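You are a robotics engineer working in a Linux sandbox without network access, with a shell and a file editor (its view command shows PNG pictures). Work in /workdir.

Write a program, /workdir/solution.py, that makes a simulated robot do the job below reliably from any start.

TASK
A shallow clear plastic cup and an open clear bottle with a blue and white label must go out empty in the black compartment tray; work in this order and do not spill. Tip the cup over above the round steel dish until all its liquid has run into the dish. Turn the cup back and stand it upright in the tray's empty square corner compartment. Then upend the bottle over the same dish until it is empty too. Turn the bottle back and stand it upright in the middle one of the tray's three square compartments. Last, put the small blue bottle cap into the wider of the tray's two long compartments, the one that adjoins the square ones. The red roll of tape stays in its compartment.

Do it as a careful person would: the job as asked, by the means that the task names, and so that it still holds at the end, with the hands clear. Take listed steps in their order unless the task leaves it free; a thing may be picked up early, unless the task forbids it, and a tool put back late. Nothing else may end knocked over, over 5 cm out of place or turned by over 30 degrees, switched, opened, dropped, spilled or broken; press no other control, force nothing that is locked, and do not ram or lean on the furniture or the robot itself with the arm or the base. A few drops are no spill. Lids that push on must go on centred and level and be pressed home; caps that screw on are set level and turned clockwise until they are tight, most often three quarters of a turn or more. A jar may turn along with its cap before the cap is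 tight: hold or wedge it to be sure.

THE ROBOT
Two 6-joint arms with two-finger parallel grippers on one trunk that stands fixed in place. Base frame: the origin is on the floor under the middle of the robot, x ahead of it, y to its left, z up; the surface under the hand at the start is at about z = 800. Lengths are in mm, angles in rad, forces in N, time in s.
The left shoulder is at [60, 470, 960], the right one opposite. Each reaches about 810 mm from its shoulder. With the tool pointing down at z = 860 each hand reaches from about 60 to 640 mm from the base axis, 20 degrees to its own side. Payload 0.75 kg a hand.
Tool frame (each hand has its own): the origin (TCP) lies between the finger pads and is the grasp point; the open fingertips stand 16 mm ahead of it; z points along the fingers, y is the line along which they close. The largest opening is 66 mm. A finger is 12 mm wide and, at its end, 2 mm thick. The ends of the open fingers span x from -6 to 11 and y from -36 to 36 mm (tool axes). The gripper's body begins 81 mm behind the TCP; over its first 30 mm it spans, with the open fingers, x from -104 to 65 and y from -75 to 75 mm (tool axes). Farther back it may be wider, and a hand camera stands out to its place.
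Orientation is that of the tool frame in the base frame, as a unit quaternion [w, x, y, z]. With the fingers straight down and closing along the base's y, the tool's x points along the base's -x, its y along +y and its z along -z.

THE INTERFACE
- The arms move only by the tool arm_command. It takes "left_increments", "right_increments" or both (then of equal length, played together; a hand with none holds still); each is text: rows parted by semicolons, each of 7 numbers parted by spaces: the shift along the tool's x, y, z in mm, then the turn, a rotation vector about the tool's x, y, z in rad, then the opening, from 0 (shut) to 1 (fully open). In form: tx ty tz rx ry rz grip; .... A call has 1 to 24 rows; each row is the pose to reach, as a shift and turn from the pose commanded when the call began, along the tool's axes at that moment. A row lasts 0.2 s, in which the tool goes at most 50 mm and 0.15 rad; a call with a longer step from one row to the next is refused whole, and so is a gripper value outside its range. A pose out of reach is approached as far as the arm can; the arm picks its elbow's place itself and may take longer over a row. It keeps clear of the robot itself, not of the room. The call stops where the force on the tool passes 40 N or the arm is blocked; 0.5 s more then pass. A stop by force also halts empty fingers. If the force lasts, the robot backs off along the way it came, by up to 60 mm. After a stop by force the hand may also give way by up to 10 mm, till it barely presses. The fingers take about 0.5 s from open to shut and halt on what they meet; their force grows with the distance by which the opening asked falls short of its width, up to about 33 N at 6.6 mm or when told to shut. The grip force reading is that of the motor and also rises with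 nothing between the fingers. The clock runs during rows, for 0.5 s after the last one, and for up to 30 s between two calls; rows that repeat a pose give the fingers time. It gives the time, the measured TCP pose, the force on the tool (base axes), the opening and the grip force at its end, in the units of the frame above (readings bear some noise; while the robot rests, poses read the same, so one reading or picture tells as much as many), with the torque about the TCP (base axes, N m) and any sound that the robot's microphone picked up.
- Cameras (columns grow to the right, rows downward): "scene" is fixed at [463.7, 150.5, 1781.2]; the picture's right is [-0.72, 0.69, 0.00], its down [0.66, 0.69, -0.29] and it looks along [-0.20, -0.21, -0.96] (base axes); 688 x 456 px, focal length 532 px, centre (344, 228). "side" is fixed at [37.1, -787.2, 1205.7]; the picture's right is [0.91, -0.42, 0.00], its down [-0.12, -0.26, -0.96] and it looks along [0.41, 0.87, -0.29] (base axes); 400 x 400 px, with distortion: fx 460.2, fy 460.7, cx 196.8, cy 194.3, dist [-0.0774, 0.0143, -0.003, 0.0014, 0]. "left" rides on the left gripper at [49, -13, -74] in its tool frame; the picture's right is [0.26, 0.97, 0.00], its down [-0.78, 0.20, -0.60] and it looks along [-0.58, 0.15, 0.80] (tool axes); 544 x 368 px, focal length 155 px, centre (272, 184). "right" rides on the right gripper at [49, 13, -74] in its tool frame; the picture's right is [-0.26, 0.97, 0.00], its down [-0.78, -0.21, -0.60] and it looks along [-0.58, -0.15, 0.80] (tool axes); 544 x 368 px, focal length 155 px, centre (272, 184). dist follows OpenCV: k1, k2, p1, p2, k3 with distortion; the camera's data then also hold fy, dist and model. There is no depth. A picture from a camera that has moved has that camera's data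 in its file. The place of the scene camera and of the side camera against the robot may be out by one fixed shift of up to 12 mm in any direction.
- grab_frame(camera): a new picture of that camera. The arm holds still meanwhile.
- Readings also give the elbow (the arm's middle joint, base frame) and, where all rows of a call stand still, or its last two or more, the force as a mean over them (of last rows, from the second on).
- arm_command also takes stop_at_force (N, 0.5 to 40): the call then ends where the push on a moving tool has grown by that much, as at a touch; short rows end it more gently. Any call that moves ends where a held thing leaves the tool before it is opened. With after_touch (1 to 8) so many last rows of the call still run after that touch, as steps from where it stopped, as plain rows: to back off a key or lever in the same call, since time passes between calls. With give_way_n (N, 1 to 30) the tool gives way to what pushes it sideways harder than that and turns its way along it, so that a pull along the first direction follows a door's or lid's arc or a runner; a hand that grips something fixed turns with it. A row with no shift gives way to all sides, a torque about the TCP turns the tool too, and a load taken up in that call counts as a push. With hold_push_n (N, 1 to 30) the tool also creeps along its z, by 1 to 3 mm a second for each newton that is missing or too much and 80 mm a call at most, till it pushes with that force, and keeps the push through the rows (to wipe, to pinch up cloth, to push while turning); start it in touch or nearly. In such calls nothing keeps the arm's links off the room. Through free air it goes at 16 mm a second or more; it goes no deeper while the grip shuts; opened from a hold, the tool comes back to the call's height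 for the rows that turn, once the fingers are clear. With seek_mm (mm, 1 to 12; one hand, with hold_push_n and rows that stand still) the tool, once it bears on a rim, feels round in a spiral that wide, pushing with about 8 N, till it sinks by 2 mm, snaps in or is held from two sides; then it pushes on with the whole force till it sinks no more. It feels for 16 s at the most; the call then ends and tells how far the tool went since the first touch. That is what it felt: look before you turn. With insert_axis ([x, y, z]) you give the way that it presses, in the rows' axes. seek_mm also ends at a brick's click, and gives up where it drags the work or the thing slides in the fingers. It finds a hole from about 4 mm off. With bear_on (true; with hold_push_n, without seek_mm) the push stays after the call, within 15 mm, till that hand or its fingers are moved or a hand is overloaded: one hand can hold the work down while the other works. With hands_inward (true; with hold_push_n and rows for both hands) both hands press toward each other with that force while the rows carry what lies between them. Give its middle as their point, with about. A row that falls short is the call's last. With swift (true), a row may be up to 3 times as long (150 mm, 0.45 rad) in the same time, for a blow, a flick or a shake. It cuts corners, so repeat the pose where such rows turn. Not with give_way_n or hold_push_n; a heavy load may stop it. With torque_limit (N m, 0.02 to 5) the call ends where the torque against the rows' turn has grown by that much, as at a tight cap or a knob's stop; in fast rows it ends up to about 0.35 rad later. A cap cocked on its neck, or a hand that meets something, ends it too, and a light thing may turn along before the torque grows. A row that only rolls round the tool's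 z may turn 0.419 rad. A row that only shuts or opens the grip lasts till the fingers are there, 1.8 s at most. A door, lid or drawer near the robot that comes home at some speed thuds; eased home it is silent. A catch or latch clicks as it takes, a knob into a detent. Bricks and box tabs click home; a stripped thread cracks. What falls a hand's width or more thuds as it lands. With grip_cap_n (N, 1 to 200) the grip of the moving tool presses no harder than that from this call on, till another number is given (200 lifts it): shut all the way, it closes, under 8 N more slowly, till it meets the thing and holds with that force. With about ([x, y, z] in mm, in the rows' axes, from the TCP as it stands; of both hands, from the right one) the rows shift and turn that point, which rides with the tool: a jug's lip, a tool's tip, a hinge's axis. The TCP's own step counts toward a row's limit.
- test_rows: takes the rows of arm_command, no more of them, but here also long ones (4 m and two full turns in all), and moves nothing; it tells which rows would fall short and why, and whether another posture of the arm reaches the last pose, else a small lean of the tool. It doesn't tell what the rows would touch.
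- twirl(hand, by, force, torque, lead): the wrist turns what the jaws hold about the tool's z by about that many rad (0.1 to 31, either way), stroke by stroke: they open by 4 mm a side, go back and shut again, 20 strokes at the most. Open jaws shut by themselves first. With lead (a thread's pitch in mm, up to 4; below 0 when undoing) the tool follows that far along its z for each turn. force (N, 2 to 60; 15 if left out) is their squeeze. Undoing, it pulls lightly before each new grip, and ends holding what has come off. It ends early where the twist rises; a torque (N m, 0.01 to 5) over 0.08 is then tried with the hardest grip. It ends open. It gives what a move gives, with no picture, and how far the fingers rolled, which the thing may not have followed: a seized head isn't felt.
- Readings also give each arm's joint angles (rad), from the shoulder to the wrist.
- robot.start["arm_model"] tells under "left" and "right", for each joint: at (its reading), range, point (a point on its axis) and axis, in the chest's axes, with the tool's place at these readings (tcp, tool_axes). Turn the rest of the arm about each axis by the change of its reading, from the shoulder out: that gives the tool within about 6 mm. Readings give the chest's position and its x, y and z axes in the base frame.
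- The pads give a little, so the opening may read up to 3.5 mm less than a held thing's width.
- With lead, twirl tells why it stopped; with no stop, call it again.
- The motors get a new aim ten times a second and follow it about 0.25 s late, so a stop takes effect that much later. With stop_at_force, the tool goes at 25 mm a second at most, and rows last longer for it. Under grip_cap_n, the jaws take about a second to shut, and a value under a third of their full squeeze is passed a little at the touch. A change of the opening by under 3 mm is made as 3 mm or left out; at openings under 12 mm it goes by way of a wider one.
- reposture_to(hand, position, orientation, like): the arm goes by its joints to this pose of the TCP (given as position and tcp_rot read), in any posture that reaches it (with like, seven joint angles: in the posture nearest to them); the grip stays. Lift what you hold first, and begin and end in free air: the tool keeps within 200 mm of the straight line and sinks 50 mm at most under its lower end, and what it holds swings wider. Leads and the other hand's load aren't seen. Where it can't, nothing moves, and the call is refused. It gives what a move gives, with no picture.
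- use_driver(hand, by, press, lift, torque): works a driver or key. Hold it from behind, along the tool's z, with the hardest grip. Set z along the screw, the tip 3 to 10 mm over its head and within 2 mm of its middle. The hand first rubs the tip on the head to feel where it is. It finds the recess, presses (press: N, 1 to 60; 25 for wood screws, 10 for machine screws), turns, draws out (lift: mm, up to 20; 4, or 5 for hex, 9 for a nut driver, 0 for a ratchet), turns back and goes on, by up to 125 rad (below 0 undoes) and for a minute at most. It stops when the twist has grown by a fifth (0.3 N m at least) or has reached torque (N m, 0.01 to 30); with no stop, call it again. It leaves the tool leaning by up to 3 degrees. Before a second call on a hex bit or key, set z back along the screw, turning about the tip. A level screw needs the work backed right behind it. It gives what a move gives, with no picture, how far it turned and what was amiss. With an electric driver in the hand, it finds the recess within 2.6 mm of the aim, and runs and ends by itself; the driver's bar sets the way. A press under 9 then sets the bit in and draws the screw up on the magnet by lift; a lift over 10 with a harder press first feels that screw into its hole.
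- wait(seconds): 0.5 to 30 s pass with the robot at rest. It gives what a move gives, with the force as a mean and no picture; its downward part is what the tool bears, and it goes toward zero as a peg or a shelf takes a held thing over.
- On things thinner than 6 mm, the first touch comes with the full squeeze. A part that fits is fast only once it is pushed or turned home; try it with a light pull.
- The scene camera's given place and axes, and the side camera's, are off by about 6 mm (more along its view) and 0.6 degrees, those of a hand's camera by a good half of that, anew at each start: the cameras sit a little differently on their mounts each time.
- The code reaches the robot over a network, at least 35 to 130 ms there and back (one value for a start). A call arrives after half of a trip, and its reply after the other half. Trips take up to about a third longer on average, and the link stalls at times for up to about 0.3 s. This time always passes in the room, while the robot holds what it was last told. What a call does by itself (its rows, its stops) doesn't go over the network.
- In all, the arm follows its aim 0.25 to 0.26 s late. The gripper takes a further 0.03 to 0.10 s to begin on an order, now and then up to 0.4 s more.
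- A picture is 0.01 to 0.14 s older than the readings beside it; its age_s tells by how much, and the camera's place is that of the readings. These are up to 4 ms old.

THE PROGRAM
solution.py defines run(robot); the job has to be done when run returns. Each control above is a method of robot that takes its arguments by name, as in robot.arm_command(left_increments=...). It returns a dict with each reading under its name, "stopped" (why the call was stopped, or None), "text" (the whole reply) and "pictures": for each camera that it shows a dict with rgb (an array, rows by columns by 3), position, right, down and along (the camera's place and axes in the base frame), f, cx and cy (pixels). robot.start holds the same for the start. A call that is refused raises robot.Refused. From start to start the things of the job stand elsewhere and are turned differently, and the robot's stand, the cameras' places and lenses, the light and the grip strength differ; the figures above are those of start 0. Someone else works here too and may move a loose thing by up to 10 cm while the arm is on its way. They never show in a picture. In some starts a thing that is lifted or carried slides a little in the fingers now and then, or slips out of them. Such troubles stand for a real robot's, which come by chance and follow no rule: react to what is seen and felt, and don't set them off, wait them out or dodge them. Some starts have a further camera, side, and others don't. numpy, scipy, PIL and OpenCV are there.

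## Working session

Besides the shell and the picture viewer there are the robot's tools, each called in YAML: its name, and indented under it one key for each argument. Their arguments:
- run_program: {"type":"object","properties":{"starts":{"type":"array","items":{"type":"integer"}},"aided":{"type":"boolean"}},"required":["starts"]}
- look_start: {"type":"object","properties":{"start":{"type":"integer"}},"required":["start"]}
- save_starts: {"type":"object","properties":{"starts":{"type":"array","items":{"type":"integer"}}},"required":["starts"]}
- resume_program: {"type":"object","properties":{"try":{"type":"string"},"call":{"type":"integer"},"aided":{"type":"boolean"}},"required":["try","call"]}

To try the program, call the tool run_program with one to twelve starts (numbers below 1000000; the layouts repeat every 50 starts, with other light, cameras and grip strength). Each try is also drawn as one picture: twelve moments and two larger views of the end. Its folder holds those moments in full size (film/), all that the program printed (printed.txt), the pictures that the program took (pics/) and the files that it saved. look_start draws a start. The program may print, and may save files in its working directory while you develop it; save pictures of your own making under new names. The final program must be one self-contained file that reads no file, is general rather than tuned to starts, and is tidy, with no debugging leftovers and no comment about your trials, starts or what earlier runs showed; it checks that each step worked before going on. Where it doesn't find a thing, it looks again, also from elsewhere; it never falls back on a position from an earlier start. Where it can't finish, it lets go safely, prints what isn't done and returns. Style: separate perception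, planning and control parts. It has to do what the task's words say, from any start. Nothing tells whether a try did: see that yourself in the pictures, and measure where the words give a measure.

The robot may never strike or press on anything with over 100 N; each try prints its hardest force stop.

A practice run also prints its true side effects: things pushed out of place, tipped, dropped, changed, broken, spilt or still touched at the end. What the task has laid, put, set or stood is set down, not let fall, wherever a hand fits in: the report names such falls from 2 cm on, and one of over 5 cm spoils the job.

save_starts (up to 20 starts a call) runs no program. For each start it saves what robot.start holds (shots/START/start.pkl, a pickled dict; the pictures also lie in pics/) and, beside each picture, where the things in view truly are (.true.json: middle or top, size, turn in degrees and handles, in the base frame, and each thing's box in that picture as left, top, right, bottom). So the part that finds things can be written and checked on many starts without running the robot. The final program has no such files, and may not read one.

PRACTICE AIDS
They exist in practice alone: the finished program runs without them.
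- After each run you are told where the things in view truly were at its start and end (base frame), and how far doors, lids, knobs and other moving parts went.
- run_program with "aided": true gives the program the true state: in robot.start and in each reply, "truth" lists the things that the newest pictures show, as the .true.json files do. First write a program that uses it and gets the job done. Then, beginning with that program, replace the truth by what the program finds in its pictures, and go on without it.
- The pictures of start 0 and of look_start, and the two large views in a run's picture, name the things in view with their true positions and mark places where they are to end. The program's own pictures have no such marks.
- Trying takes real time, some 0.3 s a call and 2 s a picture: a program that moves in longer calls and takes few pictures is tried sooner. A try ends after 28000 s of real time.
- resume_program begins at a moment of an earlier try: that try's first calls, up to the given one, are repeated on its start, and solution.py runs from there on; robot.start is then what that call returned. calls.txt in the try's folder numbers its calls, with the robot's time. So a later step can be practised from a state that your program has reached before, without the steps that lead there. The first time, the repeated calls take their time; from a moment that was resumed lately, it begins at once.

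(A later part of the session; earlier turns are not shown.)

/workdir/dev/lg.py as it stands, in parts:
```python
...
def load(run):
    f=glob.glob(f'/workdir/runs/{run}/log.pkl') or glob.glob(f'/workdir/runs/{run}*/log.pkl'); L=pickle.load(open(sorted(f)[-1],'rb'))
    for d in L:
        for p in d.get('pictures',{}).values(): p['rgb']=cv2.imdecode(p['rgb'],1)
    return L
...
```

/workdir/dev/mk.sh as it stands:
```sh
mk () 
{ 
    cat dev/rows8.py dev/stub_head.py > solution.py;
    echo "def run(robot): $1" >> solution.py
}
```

resume_program:
  try: "016_start8"
  call: 22

```text
start 8: the program ran to its end; ended at 98 s after 8 calls; force stops 0; side effects: scrap cup is still touched; picture: runs/032_start8/film.png
truly, at the start (base frame, mm): clear scrap cup middle [330.0, 266.0, 816.0], turned -23.0 degrees; steel dish middle [339.0, 56.0, 818.0], turned 139.0 degrees; tray top [347.0, -106.0, 804.0], turned -90.0 degrees; alcohol bottle middle [463.0, 181.0, 874.0], turned -155.0 degrees; tray top [347.0, -180.0, 804.0], turned -90.0 degrees; lid middle [490.0, 60.0, 808.0], turned -90.0 degrees; tray top [406.0, -180.0, 804.0], turned -90.0 degrees; parts tray middle [385.0, -180.0, 817.0], turned -90.0 degrees; insulating tape middle [347.0, -254.0, 813.0], turned -90.0 degrees; blue battery plug middle [585.0, -29.0, 804.0], turned 0.0 degrees; flight battery middle [585.0, 100.0, 814.0], turned -90.0 degrees; red lead of the blue battery middle [596.0, 25.0, 804.0]; black lead of the blue battery middle [606.0, 25.0, 803.0]
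truly, at the end (base frame, mm): clear scrap cup middle [320.0, 23.0, 865.0], turned -133.0 degrees; steel dish middle [339.0, 56.0, 818.0], turned 139.0 degrees; tray top [347.0, -106.0, 804.0], turned -90.0 degrees; alcohol bottle middle [463.0, 181.0, 874.0], turned -155.0 degrees; tray top [347.0, -180.0, 804.0], turned -90.0 degrees; lid middle [490.0, 60.0, 808.0], turned -90.0 degrees; tray top [406.0, -180.0, 804.0], turned -90.0 degrees; parts tray middle [385.0, -180.0, 817.0], turned -90.0 degrees; insulating tape middle [347.0, -254.0, 813.0], turned -90.0 degrees; blue battery plug middle [585.0, -29.0, 804.0], turned 0.0 degrees; flight battery middle [585.0, 100.0, 814.0], turned -90.0 degrees; red lead of the blue battery middle [596.0, 25.0, 804.0]; black lead of the blue battery middle [606.0, 25.0, 803.0]; tail tricopter motor middle [627.0, -483.0, 866.0], turned to -0.0 degrees (shut 0.0, open 360.0); clockwise spare propeller middle [390.0, -660.0, 803.0], turned -78.0 degrees; anticlockwise spare propeller middle [330.0, -660.0, 803.0], turned -96.0 degrees
truly, parts that move: tail tricopter motor turns from 0 (shut) to 360 (open) degrees: -0 at the start, -0 to -0 on the way, -0 at the end; arming switch slides from 0 (shut) to 10 (open) mm: 0 at the start, 0 to 0 on the way, 0 at the end; pitch stick turns from -26 (shut) to 26 (open) degrees: 0 at the start, 0 to 0 on the way, 0 at the end
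```

```bash
cd /workdir; . dev/mk.sh; mk "pour(robot)"; cat runs/032_start8/calls.txt | tail -9; cd dev; python3 - <<'EOF'
import pickle
L=pickle.load(open('../runs/016_start8/log.pkl','rb'))
for i in range(30,50):
    d=L[i]; print(i,d['call'],d.get('t'),d.get('left_position'),d.get('left_finger_gap'),d.get('left_gripper_force'),d.get('left_wrist_force'),d.get('sound'),d['text'][:80] if d['call']=='note' else [(t['name'][:12],t.get('middle')) for t in d.get('truth',[]) if 'cup' in t['name']])
EOF
```

```text
22 66.9 s grab_frame
23 70.0 s arm_command
24 75.5 s arm_command
25 79.7 s arm_command
26 83.4 s arm_command
27 88.9 s arm_command
28 94.3 s arm_command
29 95.6 s arm_command
30 98.2 s wait
30 arm_command 53.1 [360.9, 234.1, 867.9] 2.9 20.0 [2.1, -1.5, -8.4] None [('clear scrap ', None)]
31 grab_frame None None None None None None [('clear scrap ', None)]
32 note None None None None None None amiss bottle 0.21/19
33 arm_command 61.0 [352.0, 138.6, 939.1] 2.7 19.9 [7.4, -13.8, -1.8] None [('clear scrap ', None)]
34 arm_command 66.3 [280.9, 10.3, 887.3] 2.7 20.2 [-5.9, 11.6, 3.7] None [('clear scrap ', None)]
35 grab_frame None None None None None None [('clear scrap ', None)]
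36 grab_frame None None None None None None [('clear scrap ', None)]
37 note None None None None None None pour cup 0.63 115.23
38 arm_command 70.8 [299.2, -0.8, 907.0] 2.7 20.1 [3.2, -11.0, 0.3] None [('clear scrap ', None)]
39 arm_command 76.4 [329.3, 31.1, 919.4] 2.7 19.7 [7.1, -13.2, -5.9] None [('clear scrap ', None)]
40 arm_command 80.7 [340.8, 89.1, 910.6] 2.7 19.8 [1.0, -1.5, 7.2] None [('clear scrap ', None)]
41 arm_command 84.4 [340.9, 89.1, 910.9] 2.7 20.4 [0.5, -0.7, -4.9] None [('clear scrap ', None)]
42 grab_frame None None None None None None [('clear scrap ', None)]
43 note None None None None None None tilt 112.63
44 arm_command 90.9 [324.0, 14.2, 923.9] 2.7 20.4 [-5.3, 12.7, -1.0] None [('clear scrap ', None)]
45 arm_command 96.3 [281.5, 9.2, 891.2] 2.7 20.5 [3.6, -8.8, -1.5] None [('clear scrap ', None)]
46 arm_command 97.7 [279.2, 11.4, 888.1] 2.3 20.0 [1.2, -5.7, -2.1] None [('clear scrap ', None)]
47 grab_frame None None None None None None [('clear scrap ', None)]
48 arm_command 104.4 [317.2, -91.8, 899.0] 2.3 20.1 [-8.8, 13.9, -0.1] None [('clear scrap ', None)]
49 arm_command 105.5 [316.0, -90.2, 896.4] 2.3 19.9 [-14.5, 19.5, -1.3] None [('clear scrap ', None)]
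```

resume_program:
  try: "016_start8"
  call: 22

```text
start 8: the program ran to its end; ended at 98 s after 8 calls; force stops 0; side effects: scrap cup is still touched; picture: runs/033_start8/film.png
truly, at the start (base frame, mm): clear scrap cup middle [330.0, 266.0, 816.0], turned -23.0 degrees; steel dish middle [339.0, 56.0, 818.0], turned 139.0 degrees; tray top [347.0, -106.0, 804.0], turned -90.0 degrees; alcohol bottle middle [463.0, 181.0, 874.0], turned -155.0 degrees; tray top [347.0, -180.0, 804.0], turned -90.0 degrees; lid middle [490.0, 60.0, 808.0], turned -90.0 degrees; tray top [406.0, -180.0, 804.0], turned -90.0 degrees; parts tray middle [385.0, -180.0, 817.0], turned -90.0 degrees; insulating tape middle [347.0, -254.0, 813.0], turned -90.0 degrees; blue battery plug middle [585.0, -29.0, 804.0], turned 0.0 degrees; flight battery middle [585.0, 100.0, 814.0], turned -90.0 degrees; red lead of the blue battery middle [596.0, 25.0, 804.0]; black lead of the blue battery middle [606.0, 25.0, 803.0]
truly, at the end (base frame, mm): clear scrap cup middle [316.0, 34.0, 864.0], turned -134.0 degrees; steel dish middle [339.0, 56.0, 818.0], turned 139.0 degrees; tray top [347.0, -106.0, 804.0], turned -90.0 degrees; alcohol bottle middle [463.0, 181.0, 874.0], turned -155.0 degrees; tray top [347.0, -180.0, 804.0], turned -90.0 degrees; lid middle [490.0, 60.0, 808.0], turned -90.0 degrees; tray top [406.0, -180.0, 804.0], turned -90.0 degrees; parts tray middle [385.0, -180.0, 817.0], turned -90.0 degrees; insulating tape middle [347.0, -254.0, 813.0], turned -90.0 degrees; blue battery plug middle [585.0, -29.0, 804.0], turned 0.0 degrees; flight battery middle [585.0, 100.0, 814.0], turned -90.0 degrees; red lead of the blue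 battery middle [596.0, 25.0, 804.0]; black lead of the blue battery middle [606.0, 25.0, 803.0]; tail tricopter motor middle [627.0, -483.0, 866.0], turned to -0.0 degrees (shut 0.0, open 360.0); clockwise spare propeller middle [390.0, -660.0, 803.0], turned -78.0 degrees; anticlockwise spare propeller middle [330.0, -660.0, 803.0], turned -96.0 degrees
truly, parts that move: tail tricopter motor turns from 0 (shut) to 360 (open) degrees: -0 at the start, -0 to -0 on the way, -0 at the end; arming switch slides from 0 (shut) to 10 (open) mm: 0 at the start, 0 to 0 on the way, 0 at the end; pitch stick turns from -26 (shut) to 26 (open) degrees: 0 at the start, 0 to 0 on the way, 0 at the end
```

```bash
cd /workdir; . dev/mk.sh; mk "pour(robot,ids=(39,40,41,44,45,46))"
```

```text
(no output)
```

resume_program:
  try: "016_start8"
  call: 23

```text
start 8: the program ran to its end; ended at 99 s after 7 calls; force stops 0; side effects: scrap cup is still touched; picture: runs/034_start8/film.png
truly, at the start (base frame, mm): clear scrap cup middle [330.0, 266.0, 816.0], turned -23.0 degrees; steel dish middle [339.0, 56.0, 818.0], turned 139.0 degrees; tray top [347.0, -106.0, 804.0], turned -90.0 degrees; alcohol bottle middle [463.0, 181.0, 874.0], turned -155.0 degrees; tray top [347.0, -180.0, 804.0], turned -90.0 degrees; lid middle [490.0, 60.0, 808.0], turned -90.0 degrees; tray top [406.0, -180.0, 804.0], turned -90.0 degrees; parts tray middle [385.0, -180.0, 817.0], turned -90.0 degrees; insulating tape middle [347.0, -254.0, 813.0], turned -90.0 degrees; blue battery plug middle [585.0, -29.0, 804.0], turned 0.0 degrees; flight battery middle [585.0, 100.0, 814.0], turned -90.0 degrees; red lead of the blue battery middle [596.0, 25.0,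 804.0]; black lead of the blue battery middle [606.0, 25.0, 803.0]
truly, at the end (base frame, mm): clear scrap cup middle [315.0, 33.0, 865.0], turned -134.0 degrees; steel dish middle [339.0, 56.0, 818.0], turned 139.0 degrees; tray top [347.0, -106.0, 804.0], turned -90.0 degrees; alcohol bottle middle [463.0, 181.0, 874.0], turned -155.0 degrees; tray top [347.0, -180.0, 804.0], turned -90.0 degrees; lid middle [490.0, 60.0, 808.0], turned -90.0 degrees; tray top [406.0, -180.0, 804.0], turned -90.0 degrees; parts tray middle [385.0, -180.0, 817.0], turned -90.0 degrees; insulating tape middle [347.0, -254.0, 813.0], turned -90.0 degrees; blue battery plug middle [585.0, -29.0, 804.0], turned 0.0 degrees; flight battery middle [585.0, 100.0, 814.0], turned -90.0 degrees; red lead of the blue battery middle [596.0, 25.0, 804.0]; black lead of the blue battery middle [606.0, 25.0, 803.0]; tail tricopter motor middle [627.0, -483.0, 866.0], turned to -0.0 degrees (shut 0.0, open 360.0); clockwise spare propeller middle [390.0, -660.0, 803.0], turned -78.0 degrees; anticlockwise spare propeller middle [330.0, -660.0, 803.0], turned -96.0 degrees
truly, parts that move: tail tricopter motor turns from 0 (shut) to 360 (open) degrees: -0 at the start, -0 to -0 on the way, -0 at the end; arming switch slides from 0 (shut) to 10 (open) mm: 0 at the start, 0 to 0 on the way, 0 at the end; pitch stick turns from -26 (shut) to 26 (open) degrees: 0 at the start, 0 to 0 on the way, 0 at the end
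```

```bash
cd /workdir; . dev/mk.sh; mk "pour(robot,ids=(40,41,44,45,46))"
```

```text
(no output)
```

resume_program:
  try: "016_start8"
  call: 24

```text
start 8: the program ran to its end; ended at 99 s after 6 calls; force stops 0; side effects: scrap cup is still touched; something was spilt; picture: runs/035_start8/film.png
truly, at the start (base frame, mm): clear scrap cup middle [330.0, 266.0, 816.0], turned -23.0 degrees; steel dish middle [339.0, 56.0, 818.0], turned 139.0 degrees; tray top [347.0, -106.0, 804.0], turned -90.0 degrees; alcohol bottle middle [463.0, 181.0, 874.0], turned -155.0 degrees; tray top [347.0, -180.0, 804.0], turned -90.0 degrees; lid middle [490.0, 60.0, 808.0], turned -90.0 degrees; tray top [406.0, -180.0, 804.0], turned -90.0 degrees; parts tray middle [385.0, -180.0, 817.0], turned -90.0 degrees; insulating tape middle [347.0, -254.0, 813.0], turned -90.0 degrees; blue battery plug middle [585.0, -29.0, 804.0], turned 0.0 degrees; flight battery middle [585.0, 100.0, 814.0], turned -90.0 degrees; red lead of the blue battery middle [596.0, 25.0, 804.0]; black lead of the blue battery middle [606.0, 25.0, 803.0]
truly, at the end (base frame, mm): clear scrap cup middle [316.0, 33.0, 865.0], turned -134.0 degrees; steel dish middle [339.0, 56.0, 818.0], turned 139.0 degrees; tray top [347.0, -106.0, 804.0], turned -90.0 degrees; alcohol bottle middle [463.0, 181.0, 874.0], turned -155.0 degrees; tray top [347.0, -180.0, 804.0], turned -90.0 degrees; lid middle [490.0, 60.0, 808.0], turned -90.0 degrees; tray top [406.0, -180.0, 804.0], turned -90.0 degrees; parts tray middle [385.0, -180.0, 817.0], turned -90.0 degrees; insulating tape middle [347.0, -254.0, 813.0], turned -90.0 degrees; blue battery plug middle [585.0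, -29.0, 804.0], turned 0.0 degrees; flight battery middle [585.0, 100.0, 814.0], turned -90.0 degrees; red lead of the blue battery middle [596.0, 25.0, 804.0]; black lead of the blue battery middle [606.0, 25.0, 803.0]; tail tricopter motor middle [627.0, -483.0, 866.0], turned to -0.0 degrees (shut 0.0, open 360.0); clockwise spare propeller middle [390.0, -660.0, 803.0], turned -78.0 degrees; anticlockwise spare propeller middle [330.0, -660.0, 803.0], turned -96.0 degrees
truly, parts that move: tail tricopter motor turns from 0 (shut) to 360 (open) degrees: -0 at the start, -0 to -0 on the way, -0 at the end; arming switch slides from 0 (shut) to 10 (open) mm: 0 at the start, 0 to 0 on the way, 0 at the end; pitch stick turns from -26 (shut) to 26 (open) degrees: 0 at the start, 0 to 0 on the way, 0 at the end
```

```bash
cd /workdir; cat >> dev/stub_head.py <<'EOF'
def inspect(robot):
    r=robot.wait(seconds=0.5)
    robot.reposture_to(hand='left',position=[250,330,980],orientation=r['left_tcp_rot'])
    for k in range(3): robot.grab_frame(camera='scene')
    robot.grab_frame(camera='left')
    for p in ([440,30,900],[440,-50,900],[500,60,900]):
        robot.reposture_to(hand='right',position=p,orientation=[0,-0.38,0.925,0])
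        robot.grab_frame(camera='right')
EOF
. dev/mk.sh; mk "pour(robot,ids=(40,41,44,45,46)); inspect(robot)"
```

```text
(no output)
```

resume_program:
  try: "016_start8"
  call: 24

```text
start 8: the program crashed; ended at 103 s after 13 calls; force stops 0; side effects: scrap cup is still touched; picture: runs/036_start8/film.png
truly, at the start (base frame, mm): clear scrap cup middle [330.0, 266.0, 816.0], turned -23.0 degrees; steel dish middle [339.0, 56.0, 818.0], turned 139.0 degrees; tray top [347.0, -106.0, 804.0], turned -90.0 degrees; alcohol bottle middle [463.0, 181.0, 874.0], turned -155.0 degrees; tray top [347.0, -180.0, 804.0], turned -90.0 degrees; lid middle [490.0, 60.0, 808.0], turned -90.0 degrees; tray top [406.0, -180.0, 804.0], turned -90.0 degrees; parts tray middle [385.0, -180.0, 817.0], turned -90.0 degrees; insulating tape middle [347.0, -254.0, 813.0], turned -90.0 degrees; blue battery plug middle [585.0, -29.0, 804.0], turned 0.0 degrees; flight battery middle [585.0, 100.0, 814.0], turned -90.0 degrees; red lead of the blue battery middle [596.0, 25.0, 804.0]; black lead of the blue battery middle [606.0, 25.0, 803.0]
truly, at the end (base frame, mm): clear scrap cup middle [284.0, 342.0, 955.0], turned -139.0 degrees; steel dish middle [339.0, 56.0, 818.0], turned 139.0 degrees; tray top [347.0, -106.0, 804.0], turned -90.0 degrees; alcohol bottle middle [463.0, 181.0, 874.0], turned -155.0 degrees; tray top [347.0, -180.0, 804.0], turned -90.0 degrees; lid middle [490.0, 60.0, 808.0], turned -90.0 degrees; tray top [406.0, -180.0, 804.0], turned -90.0 degrees; arming switch middle [579.0, 320.0, 840.0], slid to 0.0 (shut 0.0, open 10.0); tail tricopter motor middle [627.0, -483.0, 866.0], turned to -0.0 degrees (shut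 0.0, open 360.0); beeper switch middle [579.0, 410.0, 840.0], slid to 0.0 (shut 0.0, open 10.0); clockwise spare propeller middle [390.0, -660.0, 803.0], turned -78.0 degrees; anticlockwise spare propeller middle [330.0, -660.0, 803.0], turned -96.0 degrees; marker pen middle [330.0, 660.0, 809.0], turned -80.0 degrees; insulating tape middle [347.0, -254.0, 813.0], turned -90.0 degrees; flight battery middle [490.0, -660.0, 814.0], turned -90.0 degrees; throttle stick middle [614.0, 403.0, 849.0], turned to -26.0 degrees (shut -26.0, open 26.0)
truly, parts that move: tail tricopter motor turns from 0 (shut) to 360 (open) degrees: -0 at the start, -0 to -0 on the way, -0 at the end; arming switch slides from 0 (shut) to 10 (open) mm: 0 at the start, 0 to 0 on the way, 0 at the end; pitch stick turns from -26 (shut) to 26 (open) degrees: 0 at the start, 0 to 0 on the way, 0 at the end; beeper switch slides from 0 (shut) to 10 (open) mm: 0 at the start, 0 to 0 on the way, 0 at the end; throttle stick turns from -26 (shut) to 26 (open) degrees: -26 at the start, -26 to -26 on the way, -26 at the end
Traceback (most recent call last):
  File "solution.py", line 39, in run
    def run(robot): pour(robot,ids=(40,41,44,45,46)); inspect(robot)
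                                                      ~~~~~~~^^^^^^^
  File "solution.py", line 37, in inspect
    robot.reposture_to(hand='right',position=p,orientation=[0,-0.38,0.925,0])
    ~~~~~~~~~~~~~~~~~~^^^^^^^^^^^^^^^^^^^^^^^^^^^^^^^^^^^^^^^^^^^^^^^^^^^^^^^
Refused: it found no way there; nothing moved
```

```bash
cd /workdir; . dev/mk.sh; mk "pour(robot,ids=(39,40,41,44,45,46)); inspect(robot)"
```

```text
(no output)
```

resume_program:
  try: "016_start8"
  call: 23

```text
start 8: the program crashed; ended at 103 s after 14 calls; force stops 0; side effects: scrap cup is still touched; picture: runs/037_start8/film.png
truly, at the start (base frame, mm): clear scrap cup middle [330.0, 266.0, 816.0], turned -23.0 degrees; steel dish middle [339.0, 56.0, 818.0], turned 139.0 degrees; tray top [347.0, -106.0, 804.0], turned -90.0 degrees; alcohol bottle middle [463.0, 181.0, 874.0], turned -155.0 degrees; tray top [347.0, -180.0, 804.0], turned -90.0 degrees; lid middle [490.0, 60.0, 808.0], turned -90.0 degrees; tray top [406.0, -180.0, 804.0], turned -90.0 degrees; parts tray middle [385.0, -180.0, 817.0], turned -90.0 degrees; insulating tape middle [347.0, -254.0, 813.0], turned -90.0 degrees; blue battery plug middle [585.0, -29.0, 804.0], turned 0.0 degrees; flight battery middle [585.0, 100.0, 814.0], turned -90.0 degrees; red lead of the blue battery middle [596.0, 25.0, 804.0]; black lead of the blue battery middle [606.0, 25.0, 803.0]
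truly, at the end (base frame, mm): clear scrap cup middle [284.0, 342.0, 955.0], turned -138.0 degrees; steel dish middle [339.0, 56.0, 818.0], turned 139.0 degrees; tray top [347.0, -106.0, 804.0], turned -90.0 degrees; alcohol bottle middle [463.0, 181.0, 874.0], turned -155.0 degrees; tray top [347.0, -180.0, 804.0], turned -90.0 degrees; lid middle [490.0, 60.0, 808.0], turned -90.0 degrees; tray top [406.0, -180.0, 804.0], turned -90.0 degrees; arming switch middle [579.0, 320.0, 840.0], slid to 0.0 (shut 0.0, open 10.0); beeper switch middle [579.0, 410.0, 840.0], slid to 0.0 (shut 0.0, open 10.0); tail tricopter motor middle [627.0, -483.0, 866.0], turned to -0.0 degrees (shut 0.0, open 360.0); clockwise spare propeller middle [390.0, -660.0, 803.0], turned -78.0 degrees; anticlockwise spare propeller middle [330.0, -660.0, 803.0], turned -96.0 degrees; marker pen middle [330.0, 660.0, 809.0], turned -80.0 degrees; insulating tape middle [347.0, -254.0, 813.0], turned -90.0 degrees; flight battery middle [490.0, -660.0, 814.0], turned -90.0 degrees; throttle stick middle [614.0, 403.0, 849.0], turned to -26.0 degrees (shut -26.0, open 26.0)
truly, parts that move: tail tricopter motor turns from 0 (shut) to 360 (open) degrees: -0 at the start, -0 to -0 on the way, -0 at the end; arming switch slides from 0 (shut) to 10 (open) mm: 0 at the start, 0 to 0 on the way, 0 at the end; pitch stick turns from -26 (shut) to 26 (open) degrees: 0 at the start, 0 to 0 on the way, 0 at the end; beeper switch slides from 0 (shut) to 10 (open) mm: 0 at the start, 0 to 0 on the way, 0 at the end; throttle stick turns from -26 (shut) to 26 (open) degrees: -26 at the start, -26 to -26 on the way, -26 at the end
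Traceback (most recent call last):
  File "solution.py", line 39, in run
    def run(robot): pour(robot,ids=(39,40,41,44,45,46)); inspect(robot)
                                                         ~~~~~~~^^^^^^^
  File "solution.py", line 37, in inspect
    robot.reposture_to(hand='right',position=p,orientation=[0,-0.38,0.925,0])
    ~~~~~~~~~~~~~~~~~~^^^^^^^^^^^^^^^^^^^^^^^^^^^^^^^^^^^^^^^^^^^^^^^^^^^^^^^
Refused: it found no way there; nothing moved
```

```bash
cd /workdir; for r in 034 035 036 037; do echo $r; tail -n +23 runs/${r}_start8/calls.txt | tr '\n' ';'; echo; done; python3 -c "
import cv2,glob,numpy as np
ims=[]
for r in ('036','037'):
    f=sorted(glob.glob(f'runs/{r}_start8/pics/*left.png'))[-1]
    ims.append(cv2.resize(cv2.imread(f)[70:220,240:430],None,fx=4.5,fy=4.5,interpolation=cv2.INTER_CUBIC))
ims2=[]
for r in ('036','037'):
    a=np.mean([cv2.imread(f).astype(np.float32) for f in sorted(glob.glob(f'runs/{r}_start8/pics/*scene.png'))[-3:]],0)
    ims2.append(a[220:330,290:410])
d=np.clip(128+6*(ims2[0]-ims2[1]),0,255)
row=np.hstack([cv2.resize(x.astype(np.uint8),(570,522),interpolation=cv2.INTER_CUBIC) for x in ims2+[d]])
cv2.imwrite('dev/m1.png',np.vstack([np.hstack(ims),row]))
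"
```

```text
034
23 70.8 s arm_command;24 76.3 s arm_command;25 80.6 s arm_command;26 84.2 s arm_command;27 89.8 s arm_command;28 95.3 s arm_command;29 96.6 s arm_command;30 99.3 s wait;
035
23 70.8 s arm_command;24 76.4 s arm_command;25 80.7 s arm_command;26 84.4 s arm_command;27 89.9 s arm_command;28 95.3 s arm_command;29 96.6 s arm_command;30 99.3 s wait;
036
23 70.8 s arm_command;24 76.3 s arm_command;25 80.6 s arm_command;26 84.3 s arm_command;27 89.8 s arm_command;28 95.2 s arm_command;29 96.5 s arm_command;30 99.2 s wait;31 100.3 s wait;32 102.4 s reposture_to;33 102.5 s grab_frame;34 102.7 s grab_frame;35 102.9 s grab_frame;36 103.1 s grab_frame;
037
23 70.8 s arm_command;24 76.3 s arm_command;25 80.6 s arm_command;26 84.2 s arm_command;27 89.8 s arm_command;28 95.3 s arm_command;29 96.6 s arm_command;30 99.3 s wait;31 100.4 s wait;32 102.5 s reposture_to;33 102.6 s grab_frame;34 102.8 s grab_frame;35 103.0 s grab_frame;36 103.1 s grab_frame;
```

View /workdir/dev/m1.png

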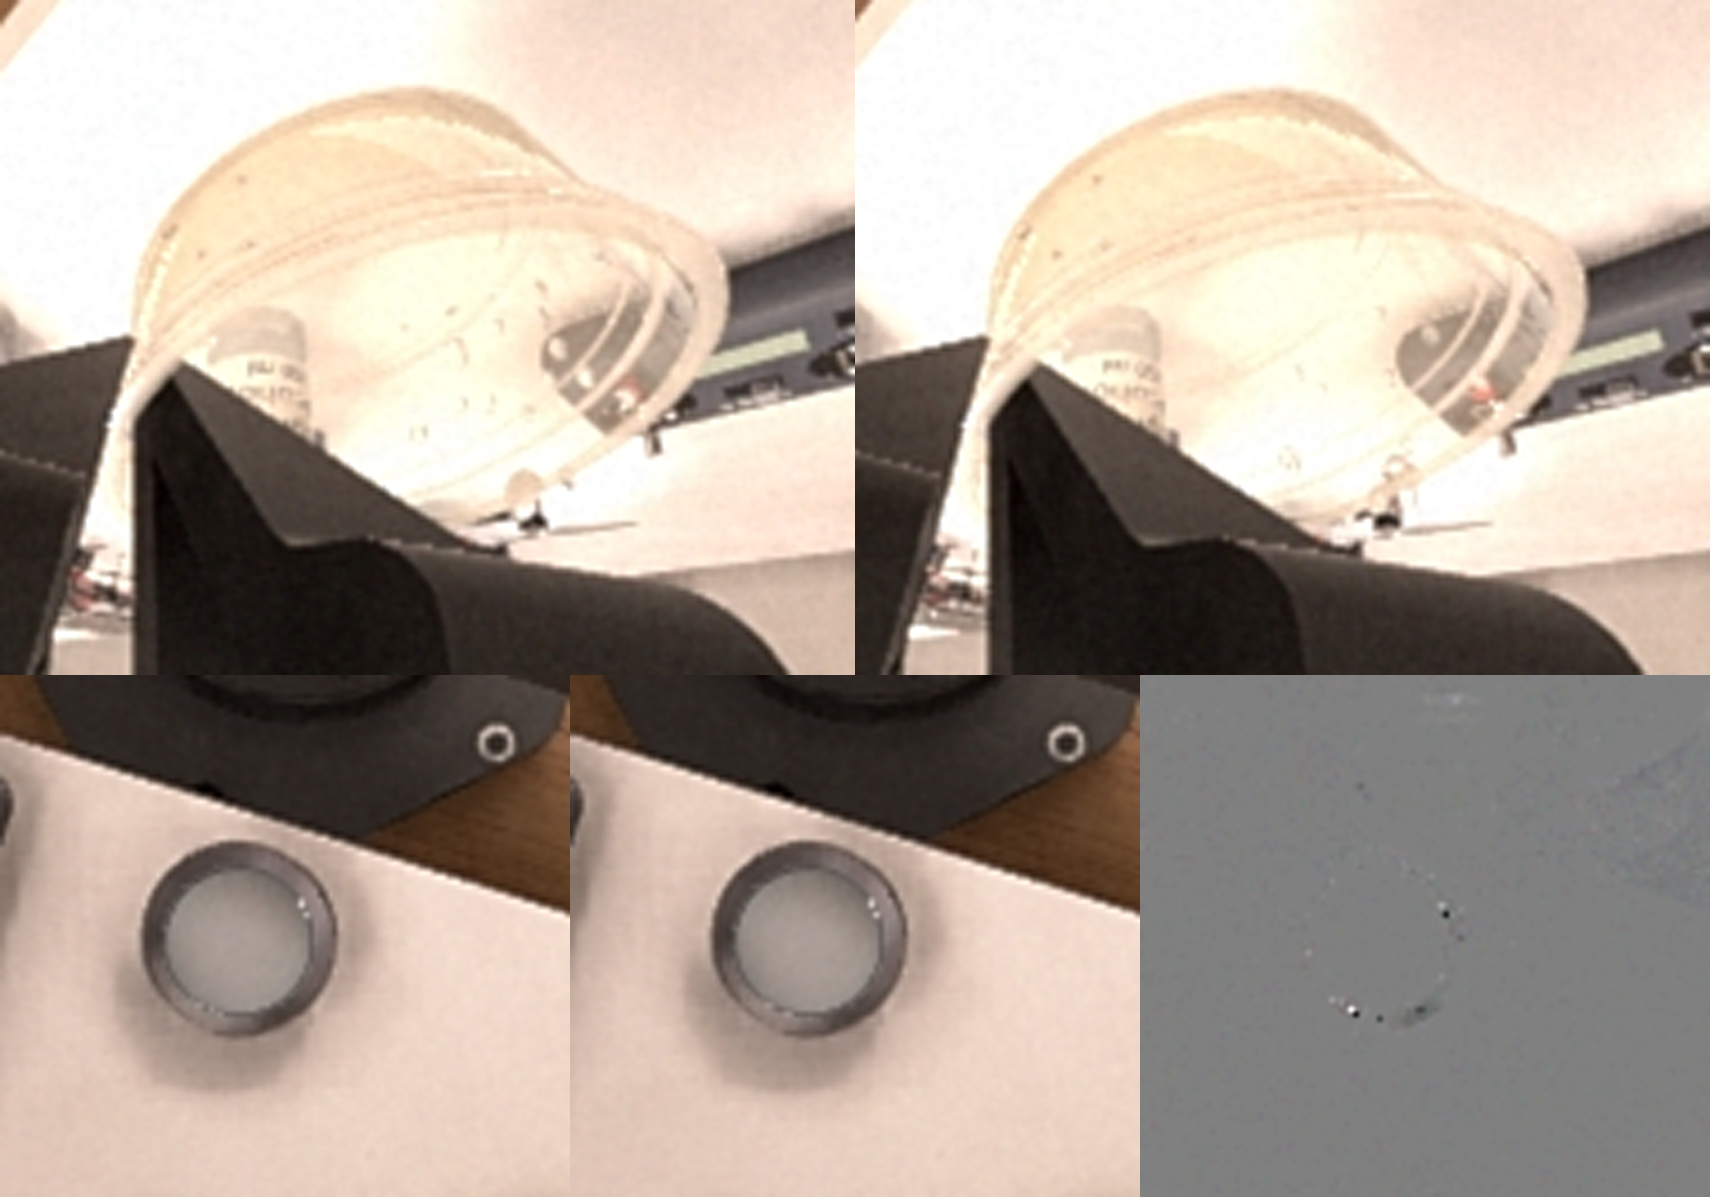

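```bash
cd /workdir; ls runs/037_start8/pics; cat > solution.py <<'EOF'
def run(robot):
    import pickle
    robot.reposture_to(hand='left',position=[250,330,980],orientation=ORI)
    for k in range(3): robot.grab_frame(camera='scene')
    robot.grab_frame(camera='left')
EOF
python3 - <<'EOF'
import pickle
L=pickle.load(open('/workdir/runs/016_start8/log.pkl','rb'))
open('/workdir/solution.py','a').write('ORI=%s\n'%list(L[46]['left_tcp_rot']))
EOF
```

```text
047_scene.json
047_scene.png
048_scene.json
048_scene.png
049_scene.json
049_scene.png
050_left.json
050_left.png
```

resume_program:
  try: "016_start8"
  call: 31

```text
start 8: the program ran to its end; ended at 101 s after 5 calls; force stops 0; side effects: scrap cup is still touched; something was spilt; picture: runs/038_start8/film.png
truly, at the start (base frame, mm): clear scrap cup middle [330.0, 266.0, 816.0], turned -23.0 degrees; steel dish middle [339.0, 56.0, 818.0], turned 139.0 degrees; tray top [347.0, -106.0, 804.0], turned -90.0 degrees; alcohol bottle middle [463.0, 181.0, 874.0], turned -155.0 degrees; tray top [347.0, -180.0, 804.0], turned -90.0 degrees; lid middle [490.0, 60.0, 808.0], turned -90.0 degrees; tray top [406.0, -180.0, 804.0], turned -90.0 degrees; parts tray middle [385.0, -180.0, 817.0], turned -90.0 degrees; insulating tape middle [347.0, -254.0, 813.0], turned -90.0 degrees; blue battery plug middle [585.0, -29.0, 804.0], turned 0.0 degrees; flight battery middle [585.0, 100.0, 814.0], turned -90.0 degrees; red lead of the blue battery middle [596.0, 25.0, 804.0]; black lead of the blue battery middle [606.0, 25.0, 803.0]
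truly, at the end (base frame, mm): clear scrap cup middle [284.0, 342.0, 956.0], turned -139.0 degrees; steel dish middle [339.0, 56.0, 818.0], turned 139.0 degrees; tray top [347.0, -106.0, 804.0], turned -90.0 degrees; alcohol bottle middle [463.0, 181.0, 874.0], turned -155.0 degrees; tray top [347.0, -180.0, 804.0], turned -90.0 degrees; lid middle [490.0, 60.0, 808.0], turned -90.0 degrees; tray top [406.0, -180.0, 804.0], turned -90.0 degrees; arming switch middle [579.0, 320.0, 840.0], slid to 0.0 (shut 0.0, open 10.0); beeper switch middle [579.0, 410.0, 840.0], slid to 0.0 (shut 0.0, open 10.0); tail tricopter motor middle [627.0, -483.0, 866.0], turned to -0.0 degrees (shut 0.0, open 360.0); clockwise spare propeller middle [390.0, -660.0, 803.0], turned -78.0 degrees; anticlockwise spare propeller middle [330.0, -660.0, 803.0], turned -96.0 degrees; marker pen middle [330.0, 660.0, 809.0], turned -80.0 degrees; insulating tape middle [347.0, -254.0, 813.0], turned -90.0 degrees; flight battery middle [490.0, -660.0, 814.0], turned -90.0 degrees; throttle stick middle [614.0, 403.0, 849.0], turned to -26.0 degrees (shut -26.0, open 26.0)
truly, parts that move: tail tricopter motor turns from 0 (shut) to 360 (open) degrees: -0 at the start, -0 to -0 on the way, -0 at the end; arming switch slides from 0 (shut) to 10 (open) mm: 0 at the start, 0 to 0 on the way, 0 at the end; beeper switch slides from 0 (shut) to 10 (open) mm: 0 at the start, 0 to 0 on the way, 0 at the end; throttle stick turns from -26 (shut) to 26 (open) degrees: -26 at the start, -26 to -26 on the way, -26 at the end
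```

```bash
cd /workdir; ls runs/038_start8/pics | tr '\n' ' '; python3 -c "
import cv2,glob,numpy as np
ims=[]
for r in ('038','037'):
    f=sorted(glob.glob(f'runs/{r}_start8/pics/*left.png'))[-1]
    ims.append(cv2.resize(cv2.imread(f)[70:220,240:430],None,fx=4.5,fy=4.5,interpolation=cv2.INTER_CUBIC))
A=[]
for r in ('038','037'):
    A.append(np.mean([cv2.imread(f).astype(np.float32) for f in sorted(glob.glob(f'runs/{r}_start8/pics/*scene.png'))[-3:]],0))
d=np.clip(128+8*(A[0]-A[1]),0,255)
row=np.hstack([cv2.resize(x[190:340,255:445].astype(np.uint8),None,fx=4.5,fy=4.5,interpolation=cv2.INTER_CUBIC) for x in (A[0],d)])
cv2.imwrite('dev/m1.png',np.vstack([np.hstack(ims),row]))
"
```

```text
044_left.json 044_left.png 046_scene.json 046_scene.png 047_scene.json 047_scene.png 048_scene.json 048_scene.png 049_left.json 049_left.png 
```

View /workdir/dev/m1.png

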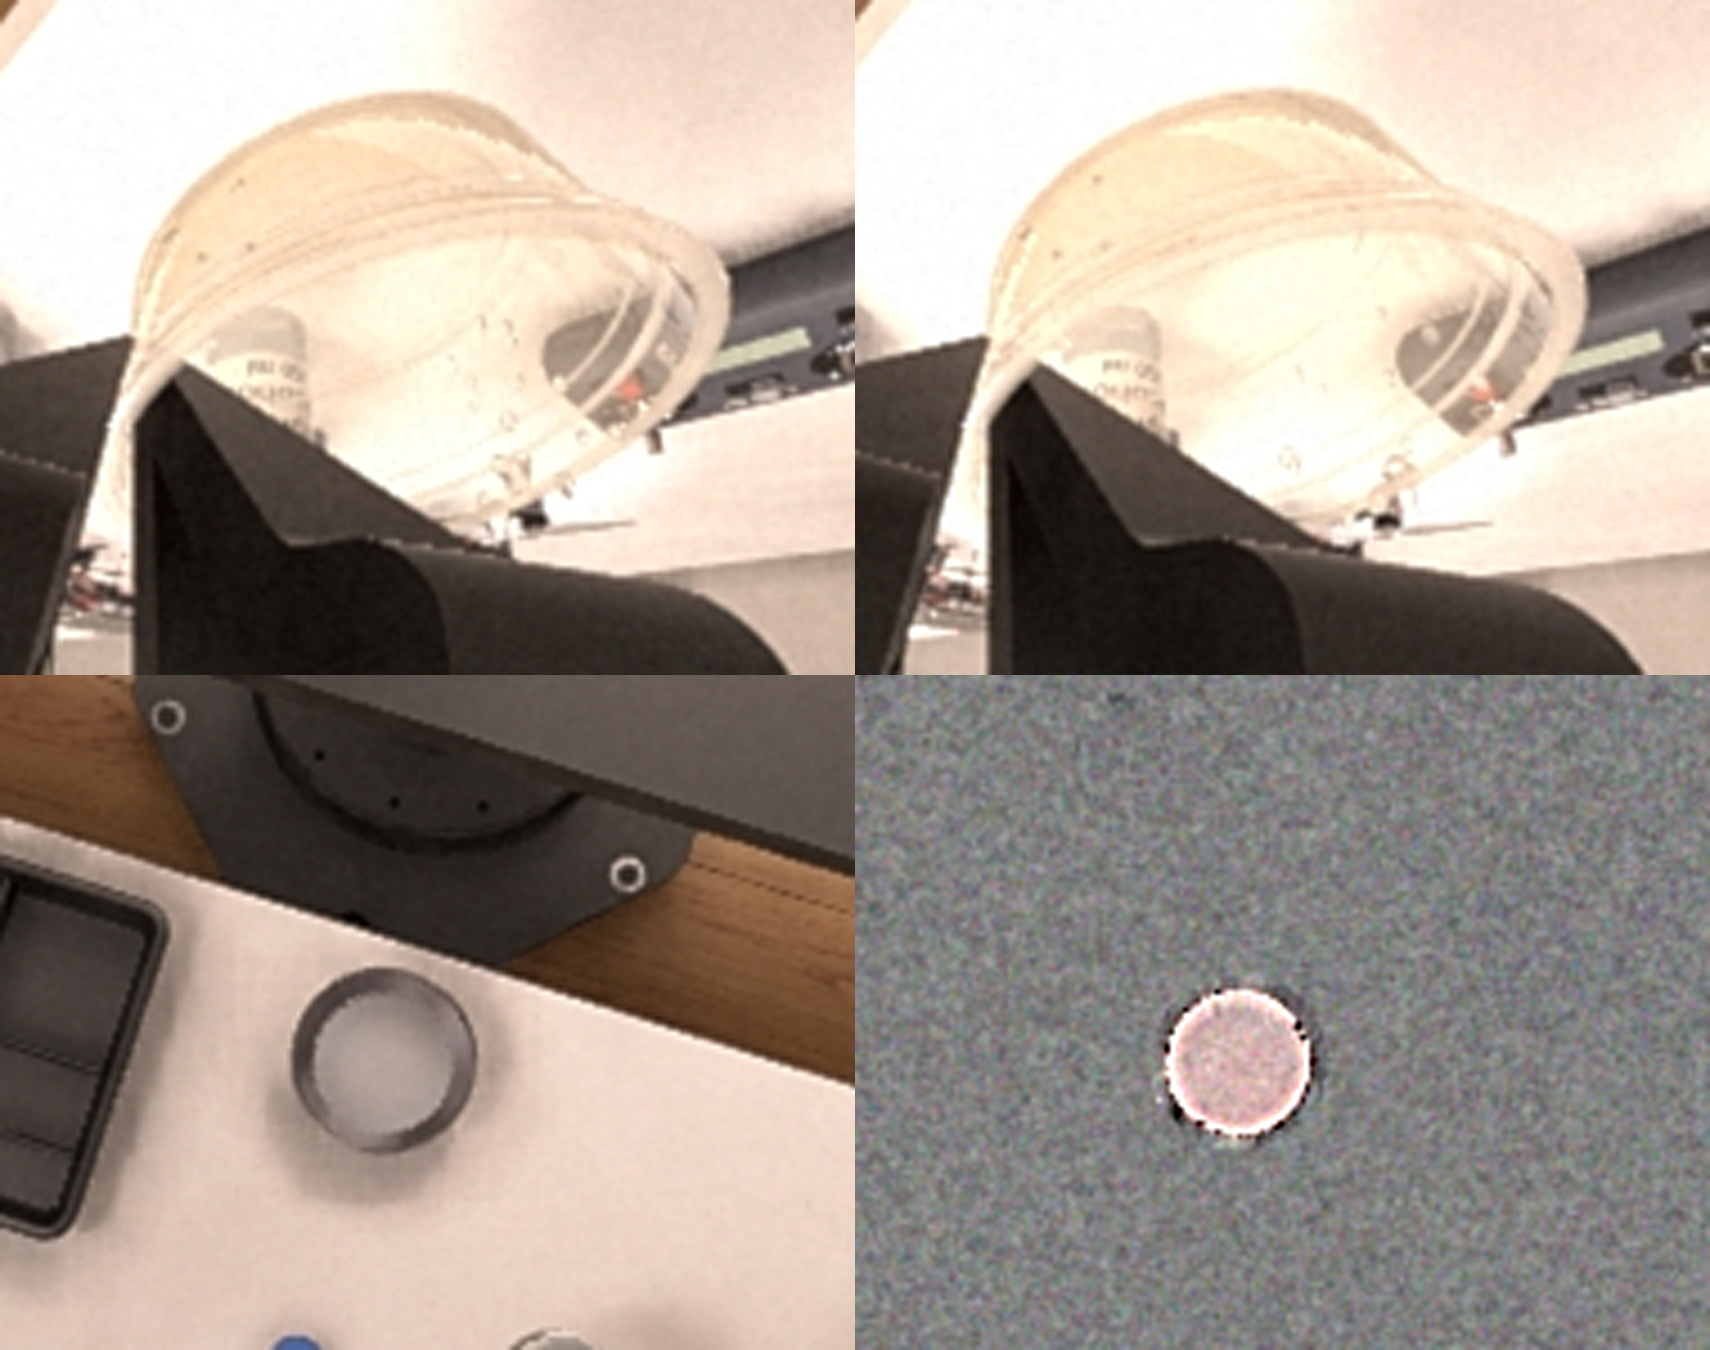

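```bash
cd /workdir; python3 -c "
import cv2,glob,numpy as np
A=[cv2.imread('runs/016_start8/pics/003_scene.png').astype(np.float32)]
for r in ('038','037','036'):
    A.append(np.mean([cv2.imread(f).astype(np.float32) for f in sorted(glob.glob(f'runs/{r}_start8/pics/*scene.png'))[-3:]],0))
fs=sorted(glob.glob('runs/016_start8/pics/*scene.png')); print([f[-13:] for f in fs])
A+= [cv2.imread(f).astype(np.float32) for f in fs if f[-13:-10] in('059',)]+[cv2.imread(fs[-1]).astype(np.float32)]
for a in A: print(a[267:283,332:348].mean((0,1)).round(1), a[300:320,380:400].mean((0,1)).round(1))
cv2.imwrite('dev/m1.png',np.vstack([np.hstack([cv2.resize(x[248:304,312:368].astype(np.uint8),None,fx=9,fy=9,interpolation=cv2.INTER_CUBIC) for x in A[k:k+3]]) for k in (0,3)]))
"
```

```text
['000_scene.png', '003_scene.png', '009_scene.png', '028_scene.png', '050_scene.png', '059_scene.png', '063_scene.png', '083_scene.png', '088_scene.png', '109_scene.png', '115_scene.png', '129_scene.png', '132_scene.png', '148_scene.png', '149_scene.png', '154_scene.png', '179_scene.png', '183_scene.png', '200_scene.png', '214_scene.png', '217_scene.png', '233_scene.png', '234_scene.png', '237_scene.png', '250_scene.png', '253_scene.png', '266_scene.png', '270_scene.png', '287_scene.png', '292_scene.png', '296_scene.png', '305_scene.png', '306_scene.png', '307_scene.png', '308_scene.png']
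[158.3 166.8 188.4] [196.1 211.8 236. ]
[151.6 158.8 176. ] [197.4 213.  237.4]
[145.4 152.2 165.2] [197.4 212.9 237.2]
[145.3 152.1 165.2] [197.4 212.8 237.2]
[144.1 151.  163.9] [195.9 211.4 236.1]
[143.9 151.  163.4] [195.7 211.3 236.1]
```

View /workdir/dev/m1.png

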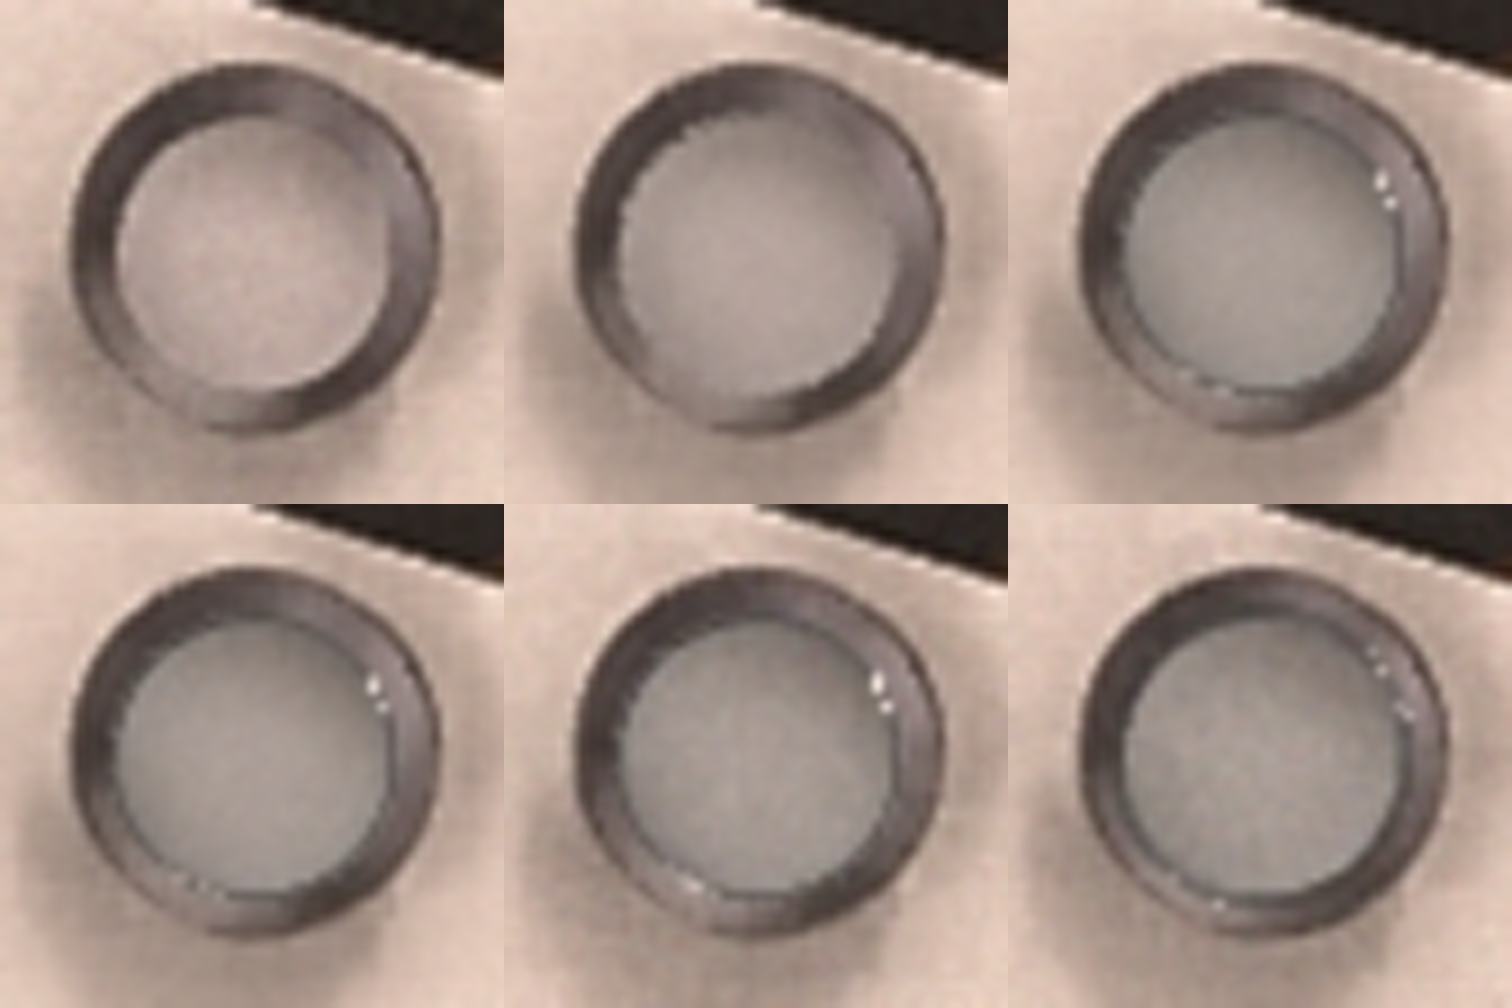

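```bash
cd /workdir; . dev/mk.sh; mk "robot.wait(seconds=0.5); pour(robot,ids=(39,40,41,44,45,46))"
```

```text
(no output)
```

resume_program:
  try: "016_start8"
  call: 23

```text
start 8: the program ran to its end; ended at 101 s after 8 calls; force stops 0; side effects: scrap cup is still touched; picture: runs/039_start8/film.png
truly, at the start (base frame, mm): clear scrap cup middle [330.0, 266.0, 816.0], turned -23.0 degrees; steel dish middle [339.0, 56.0, 818.0], turned 139.0 degrees; tray top [347.0, -106.0, 804.0], turned -90.0 degrees; alcohol bottle middle [463.0, 181.0, 874.0], turned -155.0 degrees; tray top [347.0, -180.0, 804.0], turned -90.0 degrees; lid middle [490.0, 60.0, 808.0], turned -90.0 degrees; tray top [406.0, -180.0, 804.0], turned -90.0 degrees; parts tray middle [385.0, -180.0, 817.0], turned -90.0 degrees; insulating tape middle [347.0, -254.0, 813.0], turned -90.0 degrees; blue battery plug middle [585.0, -29.0, 804.0], turned 0.0 degrees; flight battery middle [585.0, 100.0, 814.0], turned -90.0 degrees; red lead of the blue battery middle [596.0, 25.0, 804.0]; black lead of the blue battery middle [606.0, 25.0, 803.0]
truly, at the end (base frame, mm): clear scrap cup middle [317.0, 33.0, 864.0], turned -136.0 degrees; steel dish middle [339.0, 56.0, 818.0], turned 139.0 degrees; tray top [347.0, -106.0, 804.0], turned -90.0 degrees; alcohol bottle middle [463.0, 181.0, 874.0], turned -155.0 degrees; tray top [347.0, -180.0, 804.0], turned -90.0 degrees; lid middle [490.0, 60.0, 808.0], turned -90.0 degrees; tray top [406.0, -180.0, 804.0], turned -90.0 degrees; parts tray middle [385.0, -180.0, 817.0], turned -90.0 degrees; insulating tape middle [347.0, -254.0, 813.0], turned -90.0 degrees; blue battery plug middle [585.0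, -29.0, 804.0], turned 0.0 degrees; flight battery middle [585.0, 100.0, 814.0], turned -90.0 degrees; red lead of the blue battery middle [596.0, 25.0, 804.0]; black lead of the blue battery middle [606.0, 25.0, 803.0]; tail tricopter motor middle [627.0, -483.0, 866.0], turned to -0.0 degrees (shut 0.0, open 360.0); clockwise spare propeller middle [390.0, -660.0, 803.0], turned -78.0 degrees; anticlockwise spare propeller middle [330.0, -660.0, 803.0], turned -96.0 degrees
truly, parts that move: tail tricopter motor turns from 0 (shut) to 360 (open) degrees: -0 at the start, -0 to -0 on the way, -0 at the end; arming switch slides from 0 (shut) to 10 (open) mm: 0 at the start, 0 to 0 on the way, 0 at the end; pitch stick turns from -26 (shut) to 26 (open) degrees: 0 at the start, 0 to 0 on the way, 0 at the end
```

```bash
cd /workdir; . dev/mk.sh; mk "robot.wait(seconds=4); pour(robot,ids=(39,40,41,44,45,46))"
```

```text
(no output)
```

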